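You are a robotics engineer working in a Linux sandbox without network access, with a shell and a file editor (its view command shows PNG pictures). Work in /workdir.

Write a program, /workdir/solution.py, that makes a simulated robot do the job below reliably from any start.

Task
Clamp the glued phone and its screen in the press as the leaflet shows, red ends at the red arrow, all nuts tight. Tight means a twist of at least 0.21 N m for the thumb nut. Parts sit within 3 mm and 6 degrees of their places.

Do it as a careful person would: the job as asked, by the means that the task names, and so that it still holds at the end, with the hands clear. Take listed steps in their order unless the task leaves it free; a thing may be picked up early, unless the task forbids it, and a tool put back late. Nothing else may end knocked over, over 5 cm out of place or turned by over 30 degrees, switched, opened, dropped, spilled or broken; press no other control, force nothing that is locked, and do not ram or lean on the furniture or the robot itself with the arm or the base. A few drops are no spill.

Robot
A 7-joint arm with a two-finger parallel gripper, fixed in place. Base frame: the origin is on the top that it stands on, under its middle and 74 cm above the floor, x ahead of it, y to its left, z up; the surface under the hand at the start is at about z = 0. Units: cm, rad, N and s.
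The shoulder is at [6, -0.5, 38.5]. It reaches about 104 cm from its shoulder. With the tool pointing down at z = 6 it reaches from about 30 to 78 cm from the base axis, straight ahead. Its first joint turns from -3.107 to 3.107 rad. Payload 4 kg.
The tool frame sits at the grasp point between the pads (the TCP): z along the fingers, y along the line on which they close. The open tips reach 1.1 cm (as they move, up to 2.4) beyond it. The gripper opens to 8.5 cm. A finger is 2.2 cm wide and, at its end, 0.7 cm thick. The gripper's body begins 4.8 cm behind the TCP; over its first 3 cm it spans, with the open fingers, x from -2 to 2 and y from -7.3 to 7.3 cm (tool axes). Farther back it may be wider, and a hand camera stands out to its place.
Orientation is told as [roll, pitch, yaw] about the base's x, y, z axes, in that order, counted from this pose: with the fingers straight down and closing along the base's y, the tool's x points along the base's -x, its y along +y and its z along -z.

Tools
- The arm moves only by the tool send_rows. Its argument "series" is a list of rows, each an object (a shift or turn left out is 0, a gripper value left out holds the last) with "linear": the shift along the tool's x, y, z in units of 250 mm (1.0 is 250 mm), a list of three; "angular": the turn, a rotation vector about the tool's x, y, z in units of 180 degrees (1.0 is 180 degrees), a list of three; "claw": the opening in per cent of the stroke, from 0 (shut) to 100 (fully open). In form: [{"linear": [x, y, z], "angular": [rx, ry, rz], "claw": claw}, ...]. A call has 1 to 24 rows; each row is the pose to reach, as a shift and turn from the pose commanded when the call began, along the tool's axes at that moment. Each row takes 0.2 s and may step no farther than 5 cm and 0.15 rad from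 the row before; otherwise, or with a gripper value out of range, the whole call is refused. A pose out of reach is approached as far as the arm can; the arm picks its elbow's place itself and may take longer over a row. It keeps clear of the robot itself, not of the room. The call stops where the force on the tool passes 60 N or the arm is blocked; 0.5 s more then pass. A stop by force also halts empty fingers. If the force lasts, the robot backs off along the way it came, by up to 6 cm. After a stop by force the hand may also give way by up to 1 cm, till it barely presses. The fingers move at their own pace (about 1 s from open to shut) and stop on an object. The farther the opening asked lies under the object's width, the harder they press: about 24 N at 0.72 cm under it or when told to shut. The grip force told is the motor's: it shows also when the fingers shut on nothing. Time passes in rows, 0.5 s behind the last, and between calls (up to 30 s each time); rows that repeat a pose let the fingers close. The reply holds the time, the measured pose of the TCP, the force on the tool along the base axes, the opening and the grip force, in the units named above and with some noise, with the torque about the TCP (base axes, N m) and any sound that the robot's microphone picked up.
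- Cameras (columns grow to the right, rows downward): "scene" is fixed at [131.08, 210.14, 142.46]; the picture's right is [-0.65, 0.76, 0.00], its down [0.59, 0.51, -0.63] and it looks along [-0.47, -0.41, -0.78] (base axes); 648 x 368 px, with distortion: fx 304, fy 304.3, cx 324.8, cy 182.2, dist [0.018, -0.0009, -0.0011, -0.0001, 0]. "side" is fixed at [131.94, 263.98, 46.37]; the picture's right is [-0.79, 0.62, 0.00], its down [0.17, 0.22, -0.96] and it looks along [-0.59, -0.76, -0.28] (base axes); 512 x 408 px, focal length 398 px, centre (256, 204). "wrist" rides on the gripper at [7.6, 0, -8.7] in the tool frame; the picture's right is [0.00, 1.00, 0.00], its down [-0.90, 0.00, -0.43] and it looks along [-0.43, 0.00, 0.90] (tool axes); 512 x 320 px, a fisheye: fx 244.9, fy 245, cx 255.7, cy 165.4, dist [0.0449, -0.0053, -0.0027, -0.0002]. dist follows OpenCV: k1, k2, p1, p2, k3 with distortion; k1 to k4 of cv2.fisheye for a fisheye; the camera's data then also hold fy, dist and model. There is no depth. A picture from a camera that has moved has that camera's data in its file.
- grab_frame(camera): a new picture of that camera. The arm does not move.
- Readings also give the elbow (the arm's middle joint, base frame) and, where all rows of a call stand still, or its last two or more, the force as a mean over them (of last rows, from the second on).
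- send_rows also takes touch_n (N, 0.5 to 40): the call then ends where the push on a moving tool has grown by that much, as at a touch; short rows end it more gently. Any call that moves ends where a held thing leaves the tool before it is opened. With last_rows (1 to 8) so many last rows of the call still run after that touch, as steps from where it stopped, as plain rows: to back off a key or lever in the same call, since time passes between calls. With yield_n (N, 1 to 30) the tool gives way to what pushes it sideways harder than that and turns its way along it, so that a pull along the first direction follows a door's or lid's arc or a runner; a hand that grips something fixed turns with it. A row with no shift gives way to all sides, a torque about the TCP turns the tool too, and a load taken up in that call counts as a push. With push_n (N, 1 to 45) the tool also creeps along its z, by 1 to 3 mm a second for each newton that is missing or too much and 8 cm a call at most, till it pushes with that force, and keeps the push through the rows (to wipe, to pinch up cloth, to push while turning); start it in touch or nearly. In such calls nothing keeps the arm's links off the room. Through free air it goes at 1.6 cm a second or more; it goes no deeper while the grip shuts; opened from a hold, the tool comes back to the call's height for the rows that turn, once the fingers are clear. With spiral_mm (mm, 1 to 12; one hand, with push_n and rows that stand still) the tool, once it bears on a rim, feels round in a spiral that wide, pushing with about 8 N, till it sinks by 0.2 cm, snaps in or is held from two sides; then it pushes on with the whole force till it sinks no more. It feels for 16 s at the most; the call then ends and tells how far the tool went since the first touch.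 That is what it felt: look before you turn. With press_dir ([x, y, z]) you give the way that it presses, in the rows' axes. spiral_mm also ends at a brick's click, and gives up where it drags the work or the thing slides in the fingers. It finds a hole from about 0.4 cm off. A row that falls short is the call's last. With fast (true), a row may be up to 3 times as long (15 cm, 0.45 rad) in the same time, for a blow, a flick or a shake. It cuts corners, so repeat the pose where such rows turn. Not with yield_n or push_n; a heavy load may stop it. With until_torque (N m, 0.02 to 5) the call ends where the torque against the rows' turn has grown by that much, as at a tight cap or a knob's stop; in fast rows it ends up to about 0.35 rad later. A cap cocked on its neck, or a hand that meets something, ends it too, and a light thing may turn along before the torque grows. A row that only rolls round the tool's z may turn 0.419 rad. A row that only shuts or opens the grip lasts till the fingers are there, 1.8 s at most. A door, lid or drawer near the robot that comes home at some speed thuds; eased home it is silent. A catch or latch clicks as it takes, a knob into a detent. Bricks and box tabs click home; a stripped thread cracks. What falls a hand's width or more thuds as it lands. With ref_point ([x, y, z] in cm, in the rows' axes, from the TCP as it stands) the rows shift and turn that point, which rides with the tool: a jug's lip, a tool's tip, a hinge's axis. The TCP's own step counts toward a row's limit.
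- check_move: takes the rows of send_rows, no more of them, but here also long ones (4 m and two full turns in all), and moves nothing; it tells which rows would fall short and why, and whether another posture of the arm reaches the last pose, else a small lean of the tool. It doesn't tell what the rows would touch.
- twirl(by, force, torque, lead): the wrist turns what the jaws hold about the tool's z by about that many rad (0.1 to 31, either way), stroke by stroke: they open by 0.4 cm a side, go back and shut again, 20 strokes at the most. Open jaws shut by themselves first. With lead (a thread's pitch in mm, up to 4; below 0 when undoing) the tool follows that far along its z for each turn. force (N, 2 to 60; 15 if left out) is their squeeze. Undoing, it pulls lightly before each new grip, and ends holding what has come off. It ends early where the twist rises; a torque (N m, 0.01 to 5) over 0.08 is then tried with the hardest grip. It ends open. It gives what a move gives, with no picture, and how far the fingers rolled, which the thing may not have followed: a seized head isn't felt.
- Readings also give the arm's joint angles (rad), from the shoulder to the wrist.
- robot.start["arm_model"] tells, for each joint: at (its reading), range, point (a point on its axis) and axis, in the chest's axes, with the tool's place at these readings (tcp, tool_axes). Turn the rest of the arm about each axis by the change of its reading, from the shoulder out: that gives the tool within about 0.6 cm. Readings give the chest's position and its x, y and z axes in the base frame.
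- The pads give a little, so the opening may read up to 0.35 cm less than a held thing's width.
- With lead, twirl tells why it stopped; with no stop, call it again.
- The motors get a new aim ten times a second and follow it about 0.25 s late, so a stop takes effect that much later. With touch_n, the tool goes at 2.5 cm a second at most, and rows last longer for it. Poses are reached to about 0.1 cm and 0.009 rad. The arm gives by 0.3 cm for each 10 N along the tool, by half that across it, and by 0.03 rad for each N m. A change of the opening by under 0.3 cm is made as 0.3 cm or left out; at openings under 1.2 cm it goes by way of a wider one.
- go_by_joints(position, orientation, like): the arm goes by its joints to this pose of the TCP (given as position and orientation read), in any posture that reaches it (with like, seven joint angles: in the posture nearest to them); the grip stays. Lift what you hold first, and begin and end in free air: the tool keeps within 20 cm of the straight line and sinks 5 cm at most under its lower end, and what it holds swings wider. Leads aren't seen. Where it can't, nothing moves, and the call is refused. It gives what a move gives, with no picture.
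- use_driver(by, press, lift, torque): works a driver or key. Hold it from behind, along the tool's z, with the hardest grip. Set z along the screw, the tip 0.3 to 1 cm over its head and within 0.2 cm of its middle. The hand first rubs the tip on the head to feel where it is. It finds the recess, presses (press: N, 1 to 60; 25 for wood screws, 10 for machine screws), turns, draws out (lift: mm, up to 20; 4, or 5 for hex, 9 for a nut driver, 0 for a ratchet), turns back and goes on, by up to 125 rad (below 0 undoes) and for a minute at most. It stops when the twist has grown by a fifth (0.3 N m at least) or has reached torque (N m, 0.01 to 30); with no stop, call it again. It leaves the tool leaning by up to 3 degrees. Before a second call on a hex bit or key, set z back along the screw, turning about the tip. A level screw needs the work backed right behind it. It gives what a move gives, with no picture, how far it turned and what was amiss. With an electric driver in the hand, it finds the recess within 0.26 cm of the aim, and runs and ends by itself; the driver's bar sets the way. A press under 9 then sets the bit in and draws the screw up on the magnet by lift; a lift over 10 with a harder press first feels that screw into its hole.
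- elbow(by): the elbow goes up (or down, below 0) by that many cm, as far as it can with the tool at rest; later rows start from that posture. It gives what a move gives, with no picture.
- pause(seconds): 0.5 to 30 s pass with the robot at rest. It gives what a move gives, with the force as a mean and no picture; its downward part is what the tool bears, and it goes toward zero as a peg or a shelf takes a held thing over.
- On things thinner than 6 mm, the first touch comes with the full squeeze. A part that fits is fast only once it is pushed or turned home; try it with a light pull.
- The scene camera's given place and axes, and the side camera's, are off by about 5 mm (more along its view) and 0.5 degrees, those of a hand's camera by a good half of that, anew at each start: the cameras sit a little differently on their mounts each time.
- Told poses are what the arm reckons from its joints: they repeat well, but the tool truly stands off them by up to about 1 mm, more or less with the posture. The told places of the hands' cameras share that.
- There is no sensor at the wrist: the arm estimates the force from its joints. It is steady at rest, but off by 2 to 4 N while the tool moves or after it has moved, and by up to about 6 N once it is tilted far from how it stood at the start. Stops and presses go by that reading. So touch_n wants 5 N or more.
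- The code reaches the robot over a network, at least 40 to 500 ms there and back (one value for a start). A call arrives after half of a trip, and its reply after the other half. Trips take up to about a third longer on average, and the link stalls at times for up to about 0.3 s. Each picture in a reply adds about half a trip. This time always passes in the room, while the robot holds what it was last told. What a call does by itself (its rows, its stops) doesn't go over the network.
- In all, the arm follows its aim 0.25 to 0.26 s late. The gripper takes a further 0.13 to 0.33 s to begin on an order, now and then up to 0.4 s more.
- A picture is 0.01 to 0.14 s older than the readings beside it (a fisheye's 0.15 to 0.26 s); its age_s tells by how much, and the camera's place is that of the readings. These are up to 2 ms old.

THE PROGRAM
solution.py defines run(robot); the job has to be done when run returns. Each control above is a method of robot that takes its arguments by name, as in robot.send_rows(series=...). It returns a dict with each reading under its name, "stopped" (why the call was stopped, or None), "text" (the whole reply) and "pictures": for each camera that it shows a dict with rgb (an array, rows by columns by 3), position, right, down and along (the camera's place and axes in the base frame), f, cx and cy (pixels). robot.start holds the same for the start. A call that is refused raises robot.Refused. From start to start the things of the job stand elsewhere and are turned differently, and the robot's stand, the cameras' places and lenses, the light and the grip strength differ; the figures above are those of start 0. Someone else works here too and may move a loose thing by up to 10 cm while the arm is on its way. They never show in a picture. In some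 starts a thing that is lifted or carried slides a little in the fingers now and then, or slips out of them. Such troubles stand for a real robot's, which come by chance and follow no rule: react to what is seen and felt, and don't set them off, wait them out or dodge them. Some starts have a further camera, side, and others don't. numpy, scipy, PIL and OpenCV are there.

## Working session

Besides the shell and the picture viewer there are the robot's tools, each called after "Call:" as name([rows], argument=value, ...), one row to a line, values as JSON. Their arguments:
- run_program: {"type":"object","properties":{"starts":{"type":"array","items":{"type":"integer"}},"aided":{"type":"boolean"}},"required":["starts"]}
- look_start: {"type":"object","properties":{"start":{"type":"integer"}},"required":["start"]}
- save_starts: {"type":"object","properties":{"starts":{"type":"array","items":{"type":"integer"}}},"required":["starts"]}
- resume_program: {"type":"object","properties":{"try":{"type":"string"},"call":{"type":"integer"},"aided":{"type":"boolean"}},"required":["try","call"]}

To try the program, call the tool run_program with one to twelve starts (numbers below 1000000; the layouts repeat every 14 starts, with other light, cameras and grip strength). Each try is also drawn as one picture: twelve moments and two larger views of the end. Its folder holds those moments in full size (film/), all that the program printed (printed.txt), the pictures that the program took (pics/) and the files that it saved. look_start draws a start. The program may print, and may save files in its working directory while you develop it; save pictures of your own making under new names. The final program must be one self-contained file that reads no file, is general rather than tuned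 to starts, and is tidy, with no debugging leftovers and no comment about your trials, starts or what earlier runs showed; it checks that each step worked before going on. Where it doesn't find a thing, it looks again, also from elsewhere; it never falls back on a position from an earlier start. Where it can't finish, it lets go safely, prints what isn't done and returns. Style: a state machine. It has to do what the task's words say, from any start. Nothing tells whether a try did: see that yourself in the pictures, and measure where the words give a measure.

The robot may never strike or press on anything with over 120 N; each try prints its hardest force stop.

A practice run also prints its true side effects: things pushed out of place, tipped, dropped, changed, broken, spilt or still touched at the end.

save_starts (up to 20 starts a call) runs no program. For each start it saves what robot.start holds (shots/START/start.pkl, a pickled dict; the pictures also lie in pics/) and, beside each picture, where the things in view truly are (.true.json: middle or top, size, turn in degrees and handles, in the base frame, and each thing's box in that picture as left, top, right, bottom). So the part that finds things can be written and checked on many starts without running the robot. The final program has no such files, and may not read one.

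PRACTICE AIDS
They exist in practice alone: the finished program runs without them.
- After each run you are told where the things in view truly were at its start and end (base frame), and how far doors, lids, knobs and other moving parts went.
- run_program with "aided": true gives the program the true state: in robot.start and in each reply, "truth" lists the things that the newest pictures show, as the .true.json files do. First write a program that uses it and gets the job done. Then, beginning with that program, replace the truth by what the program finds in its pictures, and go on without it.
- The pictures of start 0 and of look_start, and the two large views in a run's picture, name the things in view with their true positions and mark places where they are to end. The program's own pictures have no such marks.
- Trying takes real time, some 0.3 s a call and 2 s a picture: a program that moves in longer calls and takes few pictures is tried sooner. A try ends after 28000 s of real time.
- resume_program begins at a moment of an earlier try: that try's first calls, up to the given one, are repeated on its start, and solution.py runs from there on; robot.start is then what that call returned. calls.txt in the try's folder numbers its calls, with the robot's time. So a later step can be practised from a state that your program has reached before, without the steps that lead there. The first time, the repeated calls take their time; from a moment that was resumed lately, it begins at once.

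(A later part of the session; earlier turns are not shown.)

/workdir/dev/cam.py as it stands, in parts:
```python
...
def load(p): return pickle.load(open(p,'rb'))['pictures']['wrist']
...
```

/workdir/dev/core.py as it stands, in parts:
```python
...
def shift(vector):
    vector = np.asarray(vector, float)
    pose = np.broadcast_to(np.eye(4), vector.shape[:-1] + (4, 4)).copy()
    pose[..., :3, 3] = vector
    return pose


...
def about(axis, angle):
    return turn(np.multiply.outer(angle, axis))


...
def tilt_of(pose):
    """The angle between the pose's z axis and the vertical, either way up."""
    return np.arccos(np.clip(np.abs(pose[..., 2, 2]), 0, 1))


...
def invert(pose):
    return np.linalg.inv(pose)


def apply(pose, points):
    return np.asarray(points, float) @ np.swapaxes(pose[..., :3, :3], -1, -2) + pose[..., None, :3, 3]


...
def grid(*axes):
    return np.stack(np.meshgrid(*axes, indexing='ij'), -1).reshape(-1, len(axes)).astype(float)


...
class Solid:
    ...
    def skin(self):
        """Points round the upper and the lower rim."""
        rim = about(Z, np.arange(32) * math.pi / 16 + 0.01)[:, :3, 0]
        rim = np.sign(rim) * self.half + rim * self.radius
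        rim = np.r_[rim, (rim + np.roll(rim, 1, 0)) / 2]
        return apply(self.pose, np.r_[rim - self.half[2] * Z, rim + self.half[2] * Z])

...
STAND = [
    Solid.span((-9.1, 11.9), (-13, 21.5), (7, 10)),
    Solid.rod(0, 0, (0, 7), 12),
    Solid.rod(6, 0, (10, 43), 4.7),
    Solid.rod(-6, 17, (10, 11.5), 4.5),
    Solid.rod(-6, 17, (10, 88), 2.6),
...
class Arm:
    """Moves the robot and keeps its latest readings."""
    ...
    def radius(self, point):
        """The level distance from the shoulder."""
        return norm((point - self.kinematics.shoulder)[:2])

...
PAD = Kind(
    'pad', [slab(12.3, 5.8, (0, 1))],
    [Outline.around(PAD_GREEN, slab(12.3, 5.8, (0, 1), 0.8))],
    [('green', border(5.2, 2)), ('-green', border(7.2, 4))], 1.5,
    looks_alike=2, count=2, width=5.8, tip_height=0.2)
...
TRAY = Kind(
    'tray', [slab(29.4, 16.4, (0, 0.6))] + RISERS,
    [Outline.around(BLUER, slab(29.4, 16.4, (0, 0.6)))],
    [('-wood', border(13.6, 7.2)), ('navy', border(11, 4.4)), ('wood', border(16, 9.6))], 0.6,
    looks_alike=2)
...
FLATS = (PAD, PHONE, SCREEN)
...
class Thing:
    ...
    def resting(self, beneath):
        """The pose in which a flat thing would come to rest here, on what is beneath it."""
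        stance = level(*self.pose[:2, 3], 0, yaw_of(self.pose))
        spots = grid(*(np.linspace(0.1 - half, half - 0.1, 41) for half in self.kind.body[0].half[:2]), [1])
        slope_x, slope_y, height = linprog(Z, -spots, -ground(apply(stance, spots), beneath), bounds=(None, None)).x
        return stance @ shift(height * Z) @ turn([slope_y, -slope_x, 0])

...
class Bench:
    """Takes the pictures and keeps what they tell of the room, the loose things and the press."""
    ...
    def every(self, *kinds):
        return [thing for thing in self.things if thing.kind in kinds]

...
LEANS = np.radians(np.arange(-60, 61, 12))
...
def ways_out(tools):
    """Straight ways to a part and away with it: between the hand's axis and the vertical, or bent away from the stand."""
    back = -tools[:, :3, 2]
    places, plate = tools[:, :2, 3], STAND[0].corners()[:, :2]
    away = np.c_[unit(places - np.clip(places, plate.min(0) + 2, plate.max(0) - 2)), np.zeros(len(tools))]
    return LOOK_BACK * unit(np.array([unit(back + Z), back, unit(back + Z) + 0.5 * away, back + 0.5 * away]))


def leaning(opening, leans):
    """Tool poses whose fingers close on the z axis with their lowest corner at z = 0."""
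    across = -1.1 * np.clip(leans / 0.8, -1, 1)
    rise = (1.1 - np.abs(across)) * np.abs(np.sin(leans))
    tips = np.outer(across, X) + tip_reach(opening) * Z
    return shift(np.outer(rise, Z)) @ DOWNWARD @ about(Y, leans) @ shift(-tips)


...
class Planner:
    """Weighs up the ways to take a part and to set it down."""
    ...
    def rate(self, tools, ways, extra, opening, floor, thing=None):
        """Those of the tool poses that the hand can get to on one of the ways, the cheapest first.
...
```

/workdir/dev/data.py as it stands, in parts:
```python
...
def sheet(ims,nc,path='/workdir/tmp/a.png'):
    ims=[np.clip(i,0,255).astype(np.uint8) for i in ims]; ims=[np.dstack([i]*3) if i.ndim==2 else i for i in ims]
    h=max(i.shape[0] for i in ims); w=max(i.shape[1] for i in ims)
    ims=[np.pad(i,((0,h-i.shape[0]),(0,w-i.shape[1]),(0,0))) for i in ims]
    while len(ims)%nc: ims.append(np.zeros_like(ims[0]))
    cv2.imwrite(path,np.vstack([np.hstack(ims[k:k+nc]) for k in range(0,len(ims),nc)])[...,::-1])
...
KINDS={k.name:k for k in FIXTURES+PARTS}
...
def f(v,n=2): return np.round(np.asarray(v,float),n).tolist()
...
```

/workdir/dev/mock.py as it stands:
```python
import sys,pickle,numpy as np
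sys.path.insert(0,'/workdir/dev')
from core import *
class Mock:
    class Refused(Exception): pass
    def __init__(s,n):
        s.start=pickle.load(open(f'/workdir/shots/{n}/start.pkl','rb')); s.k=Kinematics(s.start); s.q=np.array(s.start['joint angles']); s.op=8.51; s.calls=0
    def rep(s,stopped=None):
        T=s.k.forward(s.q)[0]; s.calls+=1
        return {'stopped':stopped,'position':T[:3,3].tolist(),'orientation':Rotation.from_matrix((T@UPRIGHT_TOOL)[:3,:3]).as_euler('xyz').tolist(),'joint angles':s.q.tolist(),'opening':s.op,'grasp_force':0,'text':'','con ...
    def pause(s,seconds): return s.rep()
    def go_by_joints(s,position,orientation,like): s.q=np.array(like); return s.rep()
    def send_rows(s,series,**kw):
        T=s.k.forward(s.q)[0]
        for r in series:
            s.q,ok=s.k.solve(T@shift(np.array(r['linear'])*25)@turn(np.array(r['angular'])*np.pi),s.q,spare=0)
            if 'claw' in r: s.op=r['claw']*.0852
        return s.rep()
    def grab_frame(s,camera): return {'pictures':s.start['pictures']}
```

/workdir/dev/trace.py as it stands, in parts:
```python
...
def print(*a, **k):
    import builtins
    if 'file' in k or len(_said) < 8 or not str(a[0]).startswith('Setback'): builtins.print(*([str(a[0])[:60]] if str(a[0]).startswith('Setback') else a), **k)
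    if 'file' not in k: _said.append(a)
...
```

```bash
cd /workdir; cat dev/src/45_fit.py; ls runs tmp dev; cat tmp/t14.py; cat tmp/lay.py
```

```text
# ---------------------------------------------------------------------------- measuring by outlines

BLUER, REDDER, PALER, DARKER = (-1, 0, 1), (1, -1, 0), (0, 0, 1), (0, -0.6, 0)
PEG_BLUE, BUSH_RED, PAD_GREEN = (-1, 0, 0.42), (0.46, -1, 0), (-1, 0.38, 0)  # each is blind to its part's own shading
GLARE = 0.4  # by so many pixels an outline may show too wide or too narrow all round


@dataclass
class Outline:
    """Points whose convex hull shows as an edge. The tint tells inside from outside; without it, any change does."""
    points: np.ndarray
    tint: tuple = None

    @classmethod
    def around(cls, tint, *solids):
        return cls(np.vstack([solid.skin() for solid in solids]), tint)

    def moved(self, pose):
        return Outline(apply(pose, self.points), self.tint)

    def trace(self, eye):
        """Points along the edge as it shows from the eye, some three pixels apart."""
        rays = self.points - eye
        ahead = unit(rays.mean(0))
        across = unit(np.cross(ahead, np.eye(3)[np.abs(ahead).argmin()]))
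        flat = rays @ np.c_[across, np.cross(ahead, across)] / np.maximum(rays @ ahead, 0.1)[:, None]
        hull = cv2.convexHull(flat.astype(np.float32), returnPoints=False).ravel()
        loop = rays[np.r_[hull, hull[0]]]
        along = np.r_[0, np.cumsum(norm(np.diff(unit(loop), axis=0)))]
        places = np.linspace(0, along[-1], int(np.clip(along[-1] / 0.012, 10, 120)), endpoint=False)
        return [eye + np.stack([np.interp(places + nudge, along, axis) for axis in loop.T], 1) for nudge in (1e-4, 1e-3)]


def find_edges(view, pose, outlines, blockers, reach):
    """Rows of: a point on an outline, its normal, the pixel where the edge is, how clear it is, which outline."""
    eye, rows = view.eye[:3, 3], []
    for index, outline in enumerate(outlines):
        placed = outline.moved(pose)
        points, ahead = placed.trace(eye)
        pixels = view.pixels(points)
        normals = unit(view.pixels(ahead) - pixels)[:, ::-1] * (1, -1)
        normals *= np.sign((normals * (pixels - pixels.mean(0))).sum())
        span = max(reach * view.camera.focal[0] / norm(points - eye).mean(), 1.5)
        offsets = np.arange(-round(2 * span) - 3, round(2 * span) + 4) / 2
        lines = pixels[:, None] + offsets[:, None] * normals[:, None]
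        colours = sample(view.colours, lines)
        steps = colours[:, :-4] - colours[:, 4:]
        steps = norm(steps) / 1.5 if outline.tint is None else steps @ outline.tint
        steps *= sample(view.mask, lines[:, 2:-2]) > 0.99
        peaks = (steps[:, 1:-1] >= steps[:, :-2]) & (steps[:, 1:-1] > steps[:, 2:])
        best = (peaks * steps[:, 1:-1].clip(0, 0.35) / (1 + (offsets[3:-3] / span) ** 2)).argmax(1)
        before, peak, after = (steps[np.arange(len(best)), best + k] for k in range(3))
        offset = offsets[best + 3] + np.clip(0.25 * (after - before) / np.maximum(2 * peak - before - after, 1e-6), -0.3, 0.3)
        clear = ramp(peak, 0.04, 0.14) * peaks[np.arange(len(best)), best]
        found = np.c_[apply(invert(pose), points), normals, pixels + offset[:, None] * normals, clear, np.full(len(clear), index)]
        rows.append(found[view.shows(points, blockers)])
    return np.vstack(rows)


def twist(values):
    return shift(values[:3]) @ turn(values[3:])


def fit(outlines, pose, views, slack, blockers=(), reach=0.6, frame=None, camera_slack=(0,) * 6):
    """Lays the outlines on the pictures' edges; returns the pose and the share of the edges that bear it out.

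    The slack tells how far the pose may be off, along and about the axes of the frame. With camera_slack,
    the camera's place on the hand is measured as well.
    """
    frame = shift(pose[:3, 3]) if frame is None else frame
    camera, scales = views[0].camera, np.r_[slack, camera_slack]
    local, correction, values = invert(frame) @ pose, camera.correction, np.zeros(12)

    def settle(values):
        camera.correction = correction @ twist(values[6:] * scales[6:])
        return frame @ twist(values[:6] * scales[:6]) @ local

    def misses(values):
        placed = settle(values)
        return np.concatenate([((view.pixels(apply(placed, rows[:, :3])) - rows[:, 5:7]) * rows[:, 3:5]).sum(1)
                               for view, rows in zip(views, edges)])

    for span in (reach, reach, reach / 2, reach / 4, 0.1, 0.05):
        edges = [find_edges(view, settle(values), outlines, blockers, span) for view in views]
        (clear, owner), miss = np.vstack(edges)[:, 7:].T, misses(values)
        if clear.sum() < 6:
            settle(0 * values)
            return pose, 0.0
        slopes = np.stack([(misses(values + 1e-3 * step) - miss) * 1e3 if scale else 0 * miss
                           for step, scale in zip(np.eye(12), scales)], 1)
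        slopes = np.c_[slopes, GLARE * (owner[:, None] == np.arange(len(outlines)))]
        unknowns = np.r_[values, np.zeros(len(outlines))]
        for _ in range(5):
            spread = max(0.5, 1.5 * np.median(np.abs(miss[clear > 0])))
            weights = clear / (1 + (miss / spread) ** 2) ** 2 / (1 + spread ** 2)
            change = -np.linalg.solve(slopes.T * weights @ slopes + np.eye(len(unknowns)), slopes.T @ (weights * miss) + unknowns)
            unknowns, miss = unknowns + change, miss + slopes @ change
        values = unknowns[:12]
    return settle(values), float((clear * (np.abs(miss) < 1)).sum() / max(len(clear), 12))


dev:
base.py
build.py
cam.py
collect1.py
core.py
data.py
kin.py
layouts.py
mock.py
mont.py
src
src_ctx4
src_ctx5
trace.py
x_curve.py
x_nuts.py
x_torque.py

runs:
002_start4
003_start8
004_start12
005_start12
006_start6
007_start6
008_start6
010_start0
010_start1
010_start10
010_start11
010_start2
010_start3
010_start4
010_start5
010_start6
010_start7
010_start8
010_start9
011_start12
011_start13
011_start16
011_start19
011_start21
011_start28
011_start29
011_start4
012_start0
013_start0
014_start0
015_start0
016_start14
016_start15
016_start19
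016_start27
017_start4
017_start6
018_start1
018_start12
018_start2
018_start4
019_start18
019_start20
019_start22
019_start24
019_start25
019_start33
019_start35
019_start41

tmp:
a.png
b.png
bench0.pkl
bench1.pkl
bench10.pkl
bench11.pkl
bench12.pkl
bench13.pkl
bench2.pkl
bench3.pkl
bench4.pkl
bench5.pkl
bench6.pkl
bench7.pkl
bench8.pkl
bench9.pkl
both
cal8.pkl
e.py
f.py
fix.py
fixtruth.pkl
g.py
g2.py
g3.py
h.py
i.py
j.py
k.py
lay.py
log.txt
m.py
mk_truth.py
n.py
o0
o1
o1.txt
o2.txt
p.py
r.py
r2.py
resume.py
s.py
survey.pkl
t1.py
t10.py
t11.py
t12.py
t13.py
t14.py
t2.py
t3.py
t4.py
t5.py
t6.py
t7.py
t8.py
t9.py
w0.png
w12.png
w6.png
from data import *
from mock import Mock
import time,sys
K=KINDS
for n in eval(sys.argv[1]):
    arm=Arm(Mock(n)); b=Bench(arm); b.table,b.walls,th=pickle.load(open(f'/workdir/tmp/bench{n}.pkl','rb')); b.things=[Thing(K[k],p) for k,p in th]; pl=Planner(arm,b); t0=time.time(); out=[]
    for t in b.things:
        if t.kind in FLATS: t.pose=t.resting(b.every(TRAY))
    for st in leaflet_steps():
        kind,seat=st.kind,st.seat
        if not b.every(kind): continue
        t=min(b.every(kind),key=lambda t:abs(np.hypot(t.pose[0,3]-6,t.pose[1,3])-48))
        if len(sys.argv)<3 or kind in FLATS:
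          for rep in range(3):
            m=pl.picking(t,seat); r=np.hypot(t.pose[0,3]-6,t.pose[1,3])
            if m.tool is None:
                t1=time.time(); m=pl.towing(t) if kind in FLATS else m
                if m.tool is None: out.append(f'{kind.name} r{r:.0f} NOPICK'); break
                spot_=apply(invert(t.pose),[m.tool[:3,3]+2.39*m.tool[:3,2]])[0]
                out.append(f'{kind.name} at {f(t.middle,1)} yaw {np.degrees(yaw_of(t.pose)):.0f} tilt {np.degrees(tilt_of(t.pose)):.0f} tow {f(spot_,1)} by {f(m.pull,1)} l{np.degrees(tilt_of(m.tool)):.0f} ({time.time()-t1:.0f}s)')
                t.pose=t.towed(spot_,m.pull)[-1]; t.pose=t.resting(b.every(TRAY))
            else:
                held=Thing(kind,invert(m.tool)@t.pose); s=pl.seating(held,seat,t); o=''
                if s.cost>10: o=' park' if np.isfinite(pl.parking(held,seat).cost) else ' NOPARK'
                if o or m.cost>3 or rep or kind is NUT and tilt_of(m.tool)>.01: out.append(f'{kind.name} r{r:.0f} l{np.degrees(tilt_of(m.tool)):.0f} c{m.cost:.0f}{o}')
                break
        b.things.remove(t); b.seated.append(Thing(kind,seat@shift(Z*(-1.1 if kind is NUT else 0))))
    print('L',n,'; '.join(out),f'{time.time()-t0:.0f}s',flush=True)
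from data import *
K=KINDS; ims=[]
col={'base':(0,0,0),'pad':(0,160,0),'phone':(230,130,0),'screen':(0,0,130),'plate':(150,150,150),'peg':(0,0,255),'bush':(255,0,0),'nut':(200,180,0)}
for n in eval(sys.argv[1]):
    table,walls,th=pickle.load(open(f'/workdir/tmp/bench{n}.pkl','rb')); S=3.4; im=np.full((480,512,3),255,np.uint8)
    P=lambda p:(int(256-p[1]*S+(eval(sys.argv[2]) if len(sys.argv)>2 else 0)),int(400-p[0]*S))
    for r in (24.2,72.5,99): cv2.circle(im,P((6,0)),int(r*S),(210,210,210))
    def poly(s,c,t=1): cv2.polylines(im,[cv2.convexHull(np.array([P(p) for p in s.skin()]))],True,c,t)
    poly(table,(160,110,60))
    for s in STAND[:5]: poly(s,(100,100,100))
    for k,p in th:
        for s in Thing(K[k],p).solids: poly(s,col.get(k,(255,0,255)),2 if k in col else 1)
        if k in('phone','screen','base'): cv2.circle(im,P(apply(p,[[-5 if k!='base' else -9,0,0]])[0]),3,(255,0,0),-1)
    cv2.putText(im,f'L{n}',(5,20),0,.7,(0,0,0),2); ims.append(im)
sheet(ims,3)
```

```bash
cd /workdir; cp -r dev/src dev/src_ctx6; cat tmp/h.py; for r in 019_start22 019_start25 018_start1; do echo == $r; ./py tmp/h.py $r | cut -c1-220; done; (./py tmp/t14.py "[0,1,2,3,4,5,6]" f > tmp/o0 2>&1 & ./py tmp/t14.py "[7,8,9,10,11,12,13]" f > tmp/o1 2>&1; wait; cat tmp/o0 tmp/o1)
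```

```text
from data import *
for run in sys.argv[1:]:
    cam,views=load_run(run+'/../'+run) if 0 else load_run(run); print(run); last=None; state=None
    for i,v in enumerate(views):
        if v.state=='drag': print('  drag',i,v.part.kind.name,f(v.part.middle,1),round(np.degrees(yaw_of(v.part.pose))),'tilt',round(np.degrees(tilt_of(v.part.pose))))
        for t in v.truth or []:
            if t['name']=='stacking board' and (last is None or norm(np.array(t['centre'])-last)>0.3): last=np.array(t['centre']); print('  ',i,v.state,t['centre'],t['yaw'])
== 019_start22
019_start22
   3 survey [-1.1, 30.3, 0.6] -7.0
  drag 62 phone [6.0, 24.9, 1.7] -6 tilt 1
   63 examine [-1.0, 31.7, 0.6] -5.0
   68 examine [-1.2, 29.9, 0.6] -7.0
   73 examine [-0.8, 30.6, 0.6] -6.0
   78 examine [-0.8, 31.3, 0.6] -5.0
   83 examine [-1.0, 31.7, 0.6] -4.0
   88 examine [-1.3, 32.3, 0.6] -3.0
   93 examine [-1.3, 32.8, 0.6] -2.0
   98 examine [-1.4, 33.7, 0.6] -1.0
   103 examine [-1.5, 34.3, 0.6] 0.0
   108 examine [-1.5, 35.2, 0.6] 1.0
   113 examine [-1.5, 33.9, 0.6] -1.0
   118 examine [-1.6, 34.7, 0.6] 0.0
   123 examine [-1.7, 35.3, 0.6] 1.0
   128 examine [-1.8, 35.7, 0.6] 2.0
== 019_start25
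019_start25
   4 survey [81.5, 32.0, 0.6] -146.0
  drag 75 pad [94.9, 27.9, 1.1] 142 tilt 5
   76 examine [79.6, 28.5, 0.6] -147.0
  drag 79 pad [93.2, 24.0, 1.0] 141 tilt 5
   80 examine [76.0, 26.5, 0.6] -147.0
  drag 83 pad [89.5, 21.9, 0.9] 141 tilt 6
   85 examine [73.2, 26.7, 0.6] -147.0
== 018_start1
018_start1
   4 survey [63.3, 51.7, 0.6] -149.0
  drag 80 pad [76.9, 49.3, 1.4] 143 tilt 5
  drag 84 pad [77.9, 48.4, 1.3] 155 tilt 7
   85 examine [60.9, 47.5, 0.6] -155.0
  drag 88 pad [74.2, 41.9, 1.0] 147 tilt 4
L 0  2s
L 1 pad at [77.2, 49.1, 1.4] yaw 144 tilt 8 tow [4.3, -0.4, 1.5] by [-4.0, -6.9, 0.0] l24 (13s); pad r82 l27 c2 15s
L 2 screen at [90.8, 41.8, 0.9] yaw 53 tilt 7 tow [-4.0, -0.2, 1.0] by [-4.5, 0.0, 0.0] l36 (14s); screen r91 l36 c3 16s
L 3  2s
L 4 phone r24 l24 c13 park; screen at [-4.9, 23.5, 1.3] yaw -0 tilt 0 tow [-4.5, -0.5, 0.7] by [-6.9, 4.0, 0.0] l24 (72s); screen r31 l9 c11 park 79s
L 5  2s
L 6 phone r20 l36 c7; screen r24 l36 c15 park 4s
L 7  3s
L 8 phone at [5.9, 24.9, 1.6] yaw -7 tilt 0 tow [0.0, -1.0, 0.9] by [0.0, 8.0, 0.0] l12 (69s); phone r33 l12 c1 73s
L 9 pad at [81.8, 40.1, 1.4] yaw 102 tilt 8 tow [-4.7, -0.5, 1.5] by [-6.9, -4.0, 0.0] l24 (12s); pad r81 l28 c1 15s
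L 10 phone r16 l24 c11 park 4s
L 11 screen r89 l36 c3; pad at [95.5, 27.6, 1.2] yaw 143 tilt 6 tow [4.2, -0.6, 1.7] by [-2.3, -3.9, 0.0] l36 (14s); pad r92 l44 c12 park 17s
L 12  2s
L 13 screen r32 l12 c4 3s
```

```bash
cd /workdir; for r in 018_start1 019_start25 018_start2 019_start18; do echo == $r; awk '/^DRAG/{p=1} /^EXAMINE|^TAKE/{p=0} p||/move cost.*pull/' runs/$r/log.txt | grep -v "^CHOOSE" | cut -c1-170 | head -40; done
```

```text
== 018_start1
  move cost 0.5 at [72.8, 51.9, 4.9] lean 24 q [0.7, 1.3, -0.0, 0.5, 0.2, 1.0, -0.6] pull [-4.0, -6.9, 0.0]
DRAG #335 pad left 10 (513s)
  #336 send_rows {'claw': 0} t 654 [46.32, 21.29, 12.01] F [-1.0, 0.0, -1.0] op 0.0 
  fit pad v80x1 s=0.79 d=[0.36, -0.22, -0.06] r=[3.2, -0.1, 0.7] z=0.85 err [0.01, -0.01, -0.05] yaw 0.4 tilt 7.1/8
  fit pad v80x1 s=0.79 d=[0.0, 0.01, -0.0] r=[-0.0, 0.0, -0.2] z=0.87 err [0.01, -0.01, -0.03] yaw 0.5 tilt 7.5/8
  fit pad v80x1 s=0.79 d=[0.0, -0.0, -0.01] r=[-0.2, 0.1, 0.0] z=0.86 err [0.01, -0.01, -0.04] yaw 0.4 tilt 7.4/8
  fit pad v80x1 s=0.79 d=[-0.0, 0.0, -0.0] r=[-0.0, 0.0, -0.2] z=0.87 err [0.01, -0.01, -0.03] yaw 0.5 tilt 7.5/8
  #343 send_rows {'touch_n': 10} t 671 [72.85, 51.3, 6.09] F [0.0, -1.0, 1.0] op 0.0 
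  #344 send_rows {'touch_n': 5} t 674 [73.02, 51.56, 4.8] F [-1.0, -1.0, 5.0] op 0.0 
AFTER_SETBACK #344 pad left 10 (535s) the finger tips do not feel the pad
RECOVER #344 pad left 10 (535s)
  #345 send_rows {'claw': 79} t 676 [73.02, 51.59, 4.78] F [0.0, -1.0, -0.0] op 6.66 
  #346 send_rows  t 679 [70.57, 51.14, 15.38] F [-1.0, -0.0, -2.0] op 6.66 
  move cost 1.2 at [77.3, 48.4, 4.4] lean 36 q [0.8, 1.3, 0.0, 0.7, 0.6, 0.8, -1.1] pull [-4.0, -6.9, 0.0]
DRAG #357 pad left 10 (573s)
  #358 send_rows {'claw': 0} t 720 [71.02, 44.12, 13.9] F [-1.0, 0.0, -2.0] op 0.0 
  fit pad v84x1 s=0.90 d=[-0.18, 0.03, -0.13] r=[0.2, 0.5, 0.1] z=0.71 err [-0.04, -0.13, -0.1] yaw 0.8 tilt 7.8/7
  fit pad v84x1 s=0.90 d=[-0.05, 0.02, -0.0] r=[0.0, 0.0, -0.2] z=0.84 err [-0.09, -0.11, 0.04] yaw 0.8 tilt 7.3/7
  fit pad v84x1 s=0.89 d=[0.04, -0.02, -0.12] r=[0.1, 0.6, 0.1] z=0.72 err [-0.04, -0.12, -0.08] yaw 0.9 tilt 7.7/7
  fit pad v84x1 s=0.91 d=[-0.04, 0.01, -0.0] r=[0.0, 0.0, -0.3] z=0.84 err [-0.09, -0.11, 0.04] yaw 0.8 tilt 7.3/7
  #363 send_rows {'touch_n': 10} t 735 [76.72, 48.39, 5.48] F [-0.0, 0.0, 0.0] op 0.0 
  #364 send_rows {'touch_n': 5} t 738 [76.96, 48.41, 4.39] F [1.0, -1.0, 1.0] op 0.0 stopped in row 12: the force on the tool changed by as much as was asked; the command
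  #365 send_rows {'push_n': 7} t 743 [73.15, 41.66, 4.28] F [2.0, 0.0, 7.0] op 0.0 
  #366 send_rows  t 744 [72.86, 41.47, 4.57] F [1.0, -1.0, 1.0] op 0.0 
AFTER_SETBACK #366 pad left 10 (599s) the arm fell short
RECOVER #366 pad left 10 (599s)
  #367 send_rows {'claw': 79} t 746 [72.9, 41.52, 4.59] F [1.0, -0.0, 0.0] op 6.73 
  #368 send_rows  t 749 [73.85, 48.46, 14.78] F [-0.0, -0.0, -0.0] op 6.73 
  move cost 0.5 at [73.8, 41.9, 4.1] lean 24 q [0.7, 1.2, -0.0, 0.8, 0.3, 0.9, -0.9] pull [-4.0, -6.9, 0.0]
DRAG #379 pad left 10 (633s)
  #380 send_rows {'claw': 0} t 790 [74.98, 40.77, 13.94] F [-1.0, -2.0, -1.0] op 0.0 
  fit pad v88x1 s=0.85 d=[-0.04, 0.04, 0.16] r=[3.0, -0.2, 0.1] z=0.67 err [-0.02, -0.05, -0.13] yaw 0.7 tilt 6.5/7
  fit pad v88x1 s=0.84 d=[-0.01, -0.03, 0.0] r=[0.0, -0.0, -0.1] z=0.60 err [-0.02, -0.06, -0.2] yaw 0.6 tilt 5.7/7
  fit pad v88x1 s=0.85 d=[0.01, 0.03, 0.08] r=[2.6, -1.1, -0.1] z=0.68 err [-0.02, -0.06, -0.12] yaw 0.7 tilt 6.7/7
  fit pad v88x1 s=0.84 d=[-0.01, -0.03, 0.0] r=[0.0, -0.0, -0.2] z=0.60 err [-0.01, -0.06, -0.2] yaw 0.6 tilt 5.7/7
  #385 send_rows {'touch_n': 10} t 804 [73.66, 41.87, 5.33] F [0.0, -0.0, -0.0] op 0.0 
  #386 send_rows {'touch_n': 5} t 807 [73.78, 41.97, 4.41] F [1.0, 1.0, 1.0] op 0.0 stopped in row 10: the force on the tool changed by as much as was asked; the commande
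  #387 send_rows {'push_n': 7} t 812 [69.91, 35.29, 2.6] F [1.0, 2.0, 4.0] op 0.0 
  #388 send_rows  t 813 [69.78, 34.98, 3.2] F [1.0, 1.0, 0.0] op 0.0 
  #389 send_rows  t 816 [67.49, 35.02, 14.84] F [0.0, 0.0, -0.0] op 0.0 
== 019_start25
  move cost 2.4 at [90.7, 30.6, 4.5] lean 36 q [0.4, 1.2, 0.0, 0.7, 0.1, 0.5, -0.2] pull [-2.3, -3.9, 0.0]
DRAG #306 pad left 10 (570s)
  #307 send_rows {'claw': 0} t 573 [48.86, 15.22, 11.75] F [1.0, -1.0, -1.0] op 0.0 
  fit pad v75x1 s=0.92 d=[0.14, -0.15, 0.09] r=[0.4, 1.4, 0.7] z=0.66 err [-0.22, 0.08, -0.04] yaw 0.1 tilt 5.7/6
  fit pad v75x1 s=0.91 d=[-0.0, 0.0, 0.0] r=[-0.0, 0.0, -0.0] z=0.72 err [-0.22, 0.08, 0.02] yaw 0.2 tilt 6.3/6
  fit pad v75x1 s=0.92 d=[-0.0, -0.0, -0.02] r=[-0.8, 0.3, 0.0] z=0.70 err [-0.22, 0.08, -0.0] yaw 0.2 tilt 5.8/6
  fit pad v75x1 s=0.92 d=[0.0, 0.01, 0.0] r=[-0.0, -0.0, -0.1] z=0.72 err [-0.22, 0.08, 0.02] yaw 0.2 tilt 6.3/6
  #314 send_rows {'touch_n': 10} t 590 [90.57, 30.2, 5.88] F [1.0, -2.0, -1.0] op 0.0 
  #315 send_rows {'touch_n': 5} t 593 [90.8, 30.28, 4.81] F [-0.0, -0.0, -0.0] op 0.0 stopped in row 12: the force on the tool changed by as much as was asked; the comman
  #316 send_rows {'push_n': 7} t 595 [90.95, 30.33, 4.8] F [-3.0, -1.0, 6.0] op 0.0 
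  #317 send_rows {'push_n': 7} t 598 [88.9, 26.68, 4.75] F [2.0, -0.0, 6.0] op 0.0 
  #318 send_rows  t 598 [88.51, 26.29, 4.81] F [-1.0, -3.0, 0.0] op 0.0 
  #319 send_rows  t 599 [88.86, 26.76, 5.77] F [1.0, -3.0, -1.0] op 0.0 
  #320 send_rows  t 602 [85.15, 25.83, 14.89] F [0.0, -1.0, -2.0] op 0.0 
  move cost 2.4 at [90.7, 30.6, 4.5] lean 36 q [0.4, 1.2, 0.0, 0.7, 0.1, 0.5, -0.2] pull [-2.3, -3.9, 0.0]
  move cost 1.2 at [88.9, 26.8, 4.5] lean 36 q [0.4, 1.2, 0.0, 0.9, 0.4, 0.6, -0.7] pull [-3.9, -2.2, 0.0]
DRAG #329 pad left 10 (616s)
  #330 send_rows {'claw': 0} t 631 [88.02, 17.14, 13.79] F [1.0, -0.0, -2.0] op 0.0 
  fit pad v79x1 s=0.92 d=[-0.06, 0.03, 0.21] r=[0.5, 0.1, 0.0] z=0.69 err [-0.2, 0.12, -0.01] yaw 0.5 tilt 5.9/6
  fit pad v79x1 s=0.90 d=[0.01, 0.01, 0.0] r=[0.0, 0.0, -0.1] z=0.61 err [-0.2, 0.13, -0.09] yaw 0.4 tilt 5.3/6
  fit pad v79x1 s=0.93 d=[-0.01, -0.01, 0.09] r=[0.1, 0.9, 0.1] z=0.70 err [-0.2, 0.12, -0.0] yaw 0.5 tilt 5.9/6
  fit pad v79x1 s=0.92 d=[0.01, 0.0, -0.0] r=[0.0, 0.0, -0.1] z=0.61 err [-0.2, 0.13, -0.09] yaw 0.5 tilt 5.3/6
  #335 send_rows {'touch_n': 10} t 644 [88.43, 26.9, 5.58] F [1.0, -2.0, -2.0] op 0.0 
  #336 send_rows {'touch_n': 5} t 647 [88.76, 26.86, 4.79] F [3.0, -1.0, 0.0] op 0.0 stopped in row 10: the force on the tool changed by as much as was asked; the command
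  #337 send_rows {'push_n': 7} t 648 [88.74, 26.97, 4.73] F [-1.0, -2.0, 5.0] op 0.0 
  #338 send_rows {'push_n': 7} t 651 [85.25, 24.91, 4.73] F [5.0, 0.0, 7.0] op 0.0 
  #339 send_rows  t 652 [84.82, 24.68, 4.81] F [3.0, 0.0, 0.0] op 0.0 
  #340 send_rows  t 653 [85.2, 24.81, 5.7] F [2.0, -1.0, -0.0] op 0.0 
  #341 send_rows  t 656 [81.59, 24.56, 14.91] F [1.0, -3.0, -0.0] op 0.0 
  move cost 1.2 at [88.9, 26.8, 4.5] lean 36 q [0.4, 1.2, 0.0, 0.9, 0.4, 0.6, -0.7] pull [-3.9, -2.2, 0.0]
  move cost 1.2 at [89.0, 21.4, 4.0] lean 36 q [0.1, 1.2, -0.0, 0.8, -0.6, 0.7, 1.1] pull [-8.0, 0.0, 0.0]
DRAG #352 pad left 10 (662s)
  #353 send_rows {'claw': 0} t 688 [84.23, 15.08, 13.77] F [-1.0, -0.0, -1.0] op 0.0 
  fit pad v83x1 s=0.84 d=[-0.02, -0.07, 0.19] r=[0.7, 1.3, 0.1] z=0.62 err [-0.1, -0.08, -0.08] yaw 0.5 tilt 6.9/6
  fit pad v83x1 s=0.83 d=[-0.01, 0.04, -0.0] r=[0.0, 0.0, -0.3] z=0.62 err [-0.15, -0.05, -0.08] yaw 0.3 tilt 5.4/6
  fit pad v83x1 s=0.85 d=[0.02, -0.03, 0.02] r=[0.6, 2.0, 0.3] z=0.64 err [-0.11, -0.08, -0.06] yaw 0.5 tilt 6.9/6
  fit pad v83x1 s=0.85 d=[-0.02, 0.03, -0.0] r=[0.0, 0.0, -0.3] z=0.62 err [-0.15, -0.05, -0.08] yaw 0.3 tilt 5.4/6
  #357 send_rows {'touch_n': 10} t 696 [88.66, 21.07, 5.17] F [0.0, -2.0, -1.0] op 0.0 
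  #358 send_rows {'touch_n': 5} t 698 [88.85, 21.17, 4.27] F [-1.0, -2.0, 1.0] op 0.0 stopped in row 11: the force on the tool changed by as much as was asked; the comman
  #359 send_rows {'push_n': 7} t 700 [88.87, 21.17, 4.25] F [-3.0, -3.0, 6.0] op 0.0 
== 018_start2
  move cost 3.6 at [87.5, 38.0, 4.2] lean 36 q [0.4, 1.2, -0.0, 0.8, -0.1, 0.5, 0.2] pull [-4.5, 0.0, 0.0]
DRAG #268 screen left 11 (413s)
  #269 send_rows {'claw': 0} t 529 [53.28, 17.09, 11.69] F [1.0, -1.0, -1.0] op 0.0 
  fit screen v68x1 s=1.00 d=[0.04, -0.05, 0.04] r=[-0.1, -0.1, 0.0] z=0.81 err [-0.13, -0.09, 0.06] yaw -0.2 tilt 7.3/7
  fit screen v68x1 s=1.00 d=[-0.0, -0.01, -0.0] r=[-0.0, 0.0, -0.1] z=0.80 err [-0.13, -0.1, 0.05] yaw -0.2 tilt 6.9/7
  fit screen v68x1 s=1.00 d=[-0.0, 0.0, 0.02] r=[-0.6, 0.1, -0.0] z=0.82 err [-0.13, -0.1, 0.07] yaw -0.2 tilt 7.3/7
  fit screen v68x1 s=1.00 d=[0.0, -0.0, -0.0] r=[-0.0, 0.0, -0.1] z=0.80 err [-0.13, -0.1, 0.05] yaw -0.2 tilt 6.9/7
  #274 send_rows {'touch_n': 10} t 539 [87.26, 37.74, 5.19] F [1.0, -0.0, 3.0] op 0.0 
  #275 send_rows {'touch_n': 5} t 542 [87.53, 37.93, 3.76] F [0.0, 0.0, 4.0] op 0.0 
AFTER_SETBACK #275 screen left 11 (427s) the finger tips do not feel the screen
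RECOVER #275 screen left 11 (427s)
  #276 send_rows {'claw': 79} t 544 [87.48, 37.94, 3.46] F [1.0, 1.0, 3.0] op 6.81 
  #277 send_rows  t 547 [84.47, 36.18, 14.47] F [1.0, 1.0, 2.0] op 6.81 
== 019_start18
```

```bash
cd /workdir; cat > tmp/lay2.py <<'E'
from data import *
K=KINDS; ims=[]
col={'base':(0,0,0),'pad':(0,160,0),'phone':(230,130,0),'screen':(0,0,130),'plate':(150,150,150),'peg':(0,0,255),'bush':(255,0,0),'nut':(200,180,0)}
for n in eval(sys.argv[1]):
    table,walls,th=pickle.load(open(f'/workdir/tmp/bench{n}.pkl','rb')); S=7.5; im=np.full((400,400,3),255,np.uint8)
    c=next(p for k,p in th if k==sys.argv[2])[:2,3]
    P=lambda p:(int(200-(p[1]-c[1])*S),int(200-(p[0]-c[0])*S))
    for r in (24.2,72.5,85,99): cv2.circle(im,P((6,0)),int(r*S),(210,210,210))
    def poly(s,c,t=1): cv2.polylines(im,[cv2.convexHull(np.array([P(p) for p in s.skin()]))],True,c,t)
    poly(table,(160,110,60))
    for s in STAND[:5]: poly(s,(100,100,100))
    for k,p in th:
        for s in Thing(K[k],p).solids: poly(s,col.get(k,(255,0,255)),2 if k in col else 1)
        if k in('phone','screen','base'): cv2.circle(im,P(apply(p,[[-5 if k!='base' else -9,0,0]])[0]),3,(255,0,0),-1)
    cv2.putText(im,f'L{n}',(5,20),0,.7,(0,0,0),2); ims.append(im)
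sheet(ims,4)
E
./py tmp/lay2.py "[1,2,9,11,4,8,6,10]" tray
```

```text
(no output)
```

View /workdir/tmp/a.png

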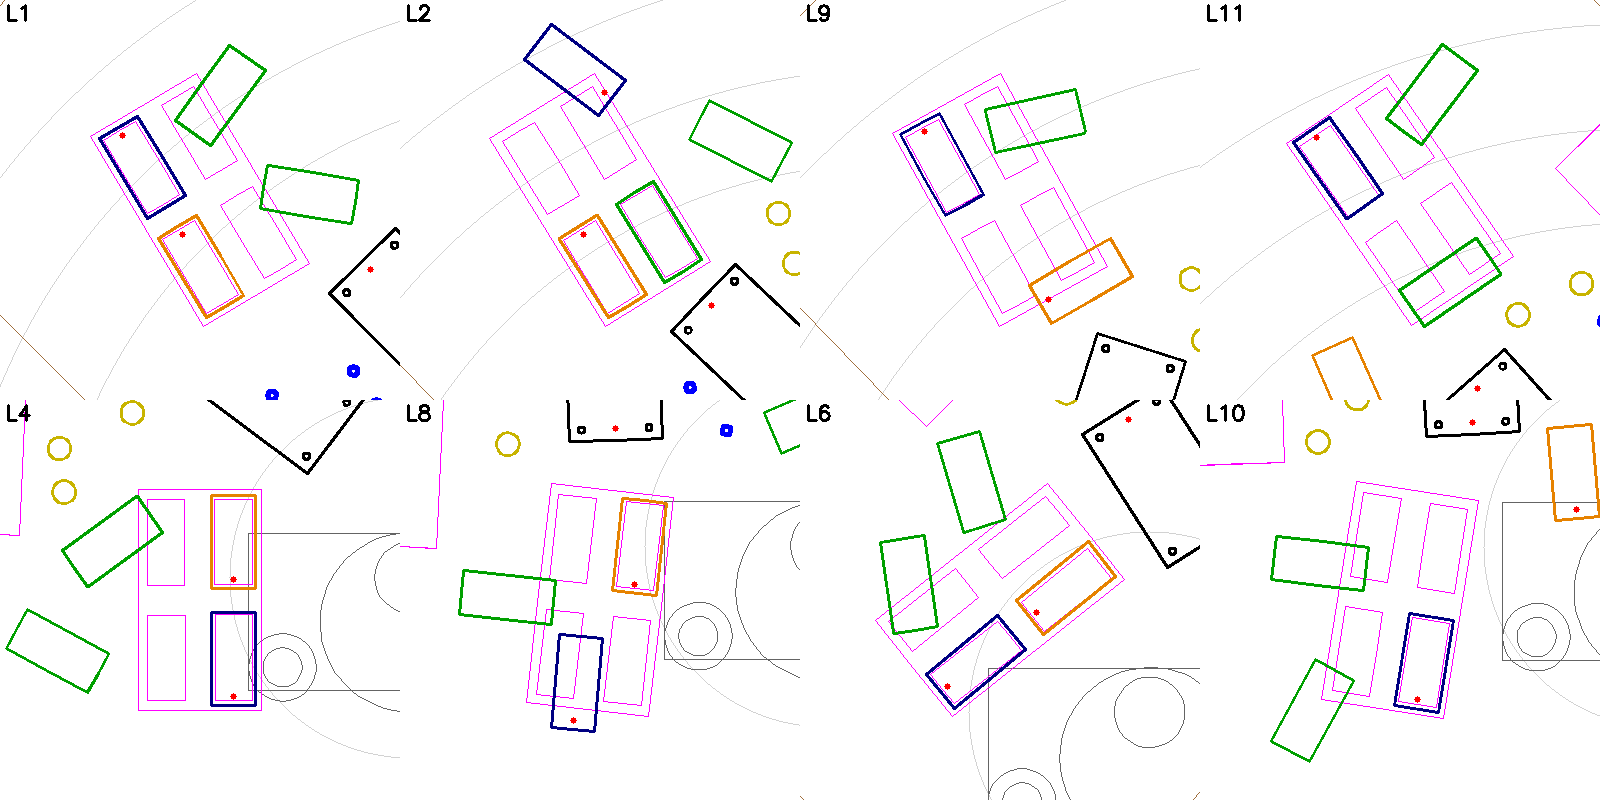

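```bash
cd /workdir; grep -n "screen" runs/019_start18/log.txt | cut -c1-150 | head -20; grep -A3 "^CHOOSE.*screen" runs/019_start18/log.txt | cut -c1-150 | head; cat > tmp/sk.py <<'E'
from data import *
from mock import Mock
import time,sys
K=KINDS
for n in (1,9,11):
    arm=Arm(Mock(n)); b=Bench(arm); b.table,b.walls,th=pickle.load(open(f'/workdir/tmp/bench{n}.pkl','rb')); b.things=[Thing(K[k],p) for k,p in th]; pl=Planner(arm,b)
    for t in b.things:
        if t.kind in FLATS: t.pose=t.resting(b.every(TRAY))
    t=max(b.every(PAD),key=lambda t:arm.radius(t.middle))
    b.things=[x for x in b.things if x is t or x.kind not in FLATS]
    for skew in (0.1,0.2,0.3,0.4,0.45):
        spin,sk,offset,lean=grid((0,math.pi),(-skew,skew),(0,-1.5,1.5,-3,3,-4,4),LEANS).T
        tools=t.pose@shift(Z*0.2)@shift(np.outer(offset,X))@about(Z,spin+sk)@leaning(5.8,lean)
        m=pl.rate(tools,ways_out(tools),0.6*abs(offset)+3*lean**2,(5.8+2.2*math.sin(skew))/math.cos(skew)+0.9,t.underside,t)
        print(n,skew,len(m),[(round(x.cost,1),round(np.degrees(tilt_of(x.tool))),f(apply(invert(t.pose),[x.tool[:3,3]+1.9*x.tool[:3,2]])[0][0],1),f(x.joints[[3,5]],2)) for x in m[:4]])
E
./py tmp/sk.py
```

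```text
299:CHOOSE #320 screen left 11 (579s)
301:TAKE #320 screen left 11 (580s)
303:  fit screen v73x1 s=0.81 d=[0.03, 0.08, -0.01] r=[-3.3, -0.4, 0.1] z=1.15 err [-0.01, -0.08, -0.0] yaw -0.1 tilt 0.3/0
304:  fit screen v73x1 s=0.82 d=[-0.11, 0.02, -0.01] r=[0.0, 0.0, 0.1] z=1.24 err [-0.12, -0.06, 0.09] yaw -0.1 tilt 0.0/0
305:  fit screen v73x1 s=0.82 d=[0.09, -0.02, -0.08] r=[0.1, 0.3, -0.1] z=1.16 err [-0.03, -0.08, 0.01] yaw -0.1 tilt 0.3/0
306:  fit screen v73x1 s=0.82 d=[-0.09, 0.02, -0.01] r=[0.0, 0.0, 0.0] z=1.24 err [-0.12, -0.06, 0.09] yaw -0.1 tilt 0.0/0
308:  fit screen v74x1 s=0.63 d=[0.13, 0.0, -0.07] r=[-0.0, 0.2, 0.0] z=1.17 err [0.0, -0.05, 0.02] yaw -0.1 tilt 0.3/0
309:  fit screen v74x1 s=0.64 d=[-0.08, 0.01, -0.01] r=[-0.0, -0.0, -0.0] z=1.24 err [-0.08, -0.05, 0.09] yaw -0.1 tilt 0.0/0
310:  fit screen v74x2 s=0.72 d=[0.01, -0.01, -0.04] r=[0.1, 0.4, -0.0] z=1.19 err [-0.07, -0.06, 0.04] yaw -0.1 tilt 0.4/0
311:  fit screen v74x2 s=0.71 d=[-0.03, 0.01, -0.01] r=[0.0, 0.0, 0.0] z=1.24 err [-0.1, -0.05, 0.09] yaw -0.1 tilt 0.0/0
316:AFTER_SETBACK #336 screen left 11 (596s) stopped in row 5: the held thing left the tool; the commanded pose is now the measured one
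317:RECOVER #336 screen left 11 (596s)
320:CHOOSE #338 screen left 11 (598s)
321:EXAMINE #338 screen left 11 (598s)
322:  things [('screen', [-6.6, 24.2, 1.4], 1, 'err [0.02, -0.06, 0.1] yaw 0.4 tilt 1.2/0')]
324:CHOOSE #356 screen left 11 (618s)
326:TAKE #356 screen left 11 (620s)
328:  fit screen v78x1 s=0.87 d=[-0.04, -0.0, -0.06] r=[1.0, 0.1, -0.0] z=1.19 err [-0.02, -0.07, 0.04] yaw 0.4 tilt 0.3/0
329:  fit screen v78x1 s=0.87 d=[0.02, -0.0, -0.0] r=[-0.0, 0.0, 0.0] z=1.19 err [-0.01, -0.07, 0.04] yaw 0.4 tilt 0.0/0
330:  fit screen v78x1 s=0.88 d=[-0.01, 0.0, -0.0] r=[-0.2, 0.2, 0.0] z=1.19 err [-0.01, -0.07, 0.04] yaw 0.4 tilt 0.2/0
CHOOSE #320 screen left 11 (579s)
  move cost 17.0 at [-9.6, 23.3, 3.3] lean 35 q [-3.0, 1.4, 1.3, 1.8, -0.8, 1.3, 1.3] 
TAKE #320 screen left 11 (580s)
  #321 send_rows {'claw': 91} t 590 [31.17, 18.36, 11.7] F [-1.0, -0.0, -0.0] op 7.7 
--
CHOOSE #338 screen left 11 (598s)
EXAMINE #338 screen left 11 (598s)
  things [('screen', [-6.6, 24.2, 1.4], 1, 'err [0.02, -0.06, 0.1] yaw 0.4 tilt 1.2/0')]
  missing {} walls 2
CHOOSE #356 screen left 11 (618s)
1 0.1 0 []
1 0.2 0 []
1 0.3 0 []
1 0.4 32 [(np.float64(3.2), 43, -0.7, [0.68, 0.86]), (np.float64(3.3), 43, -0.7, [0.81, 0.8]), (np.float64(3.5), 43, -0.7, [0.3, 1.03]), (np.float64(3.6), 43, 0.8, [0.69, 0.87])]
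1 0.45 34 [(np.float64(2.9), 43, -0.7, [0.77, 0.78]), (np.float64(3.0), 43, -0.7, [0.91, 0.72]), (np.float64(3.1), 43, -0.7, [0.13, 1.04]), (np.float64(3.2), 43, -0.7, [0.5, 0.91])]
9 0.1 0 []
9 0.2 0 []
9 0.3 0 []
9 0.4 0 []
9 0.45 0 []
11 0.1 0 []
11 0.2 0 []
11 0.3 0 []
11 0.4 12 [(np.float64(6.0), 55, 1.0, [0.82, 0.55]), (np.float64(6.1), 55, 1.0, [0.97, 0.5]), (np.float64(6.2), 55, 1.0, [0.33, 0.72]), (np.float64(6.3), 55, 1.0, [0.72, 0.62])]
11 0.45 18 [(np.float64(4.3), 56, -0.5, [0.86, 0.46]), (np.float64(4.4), 56, -0.5, [1.02, 0.38]), (np.float64(4.5), 56, -0.5, [0.4, 0.63]), (np.float64(4.6), 56, -0.5, [0.79, 0.51])]
```

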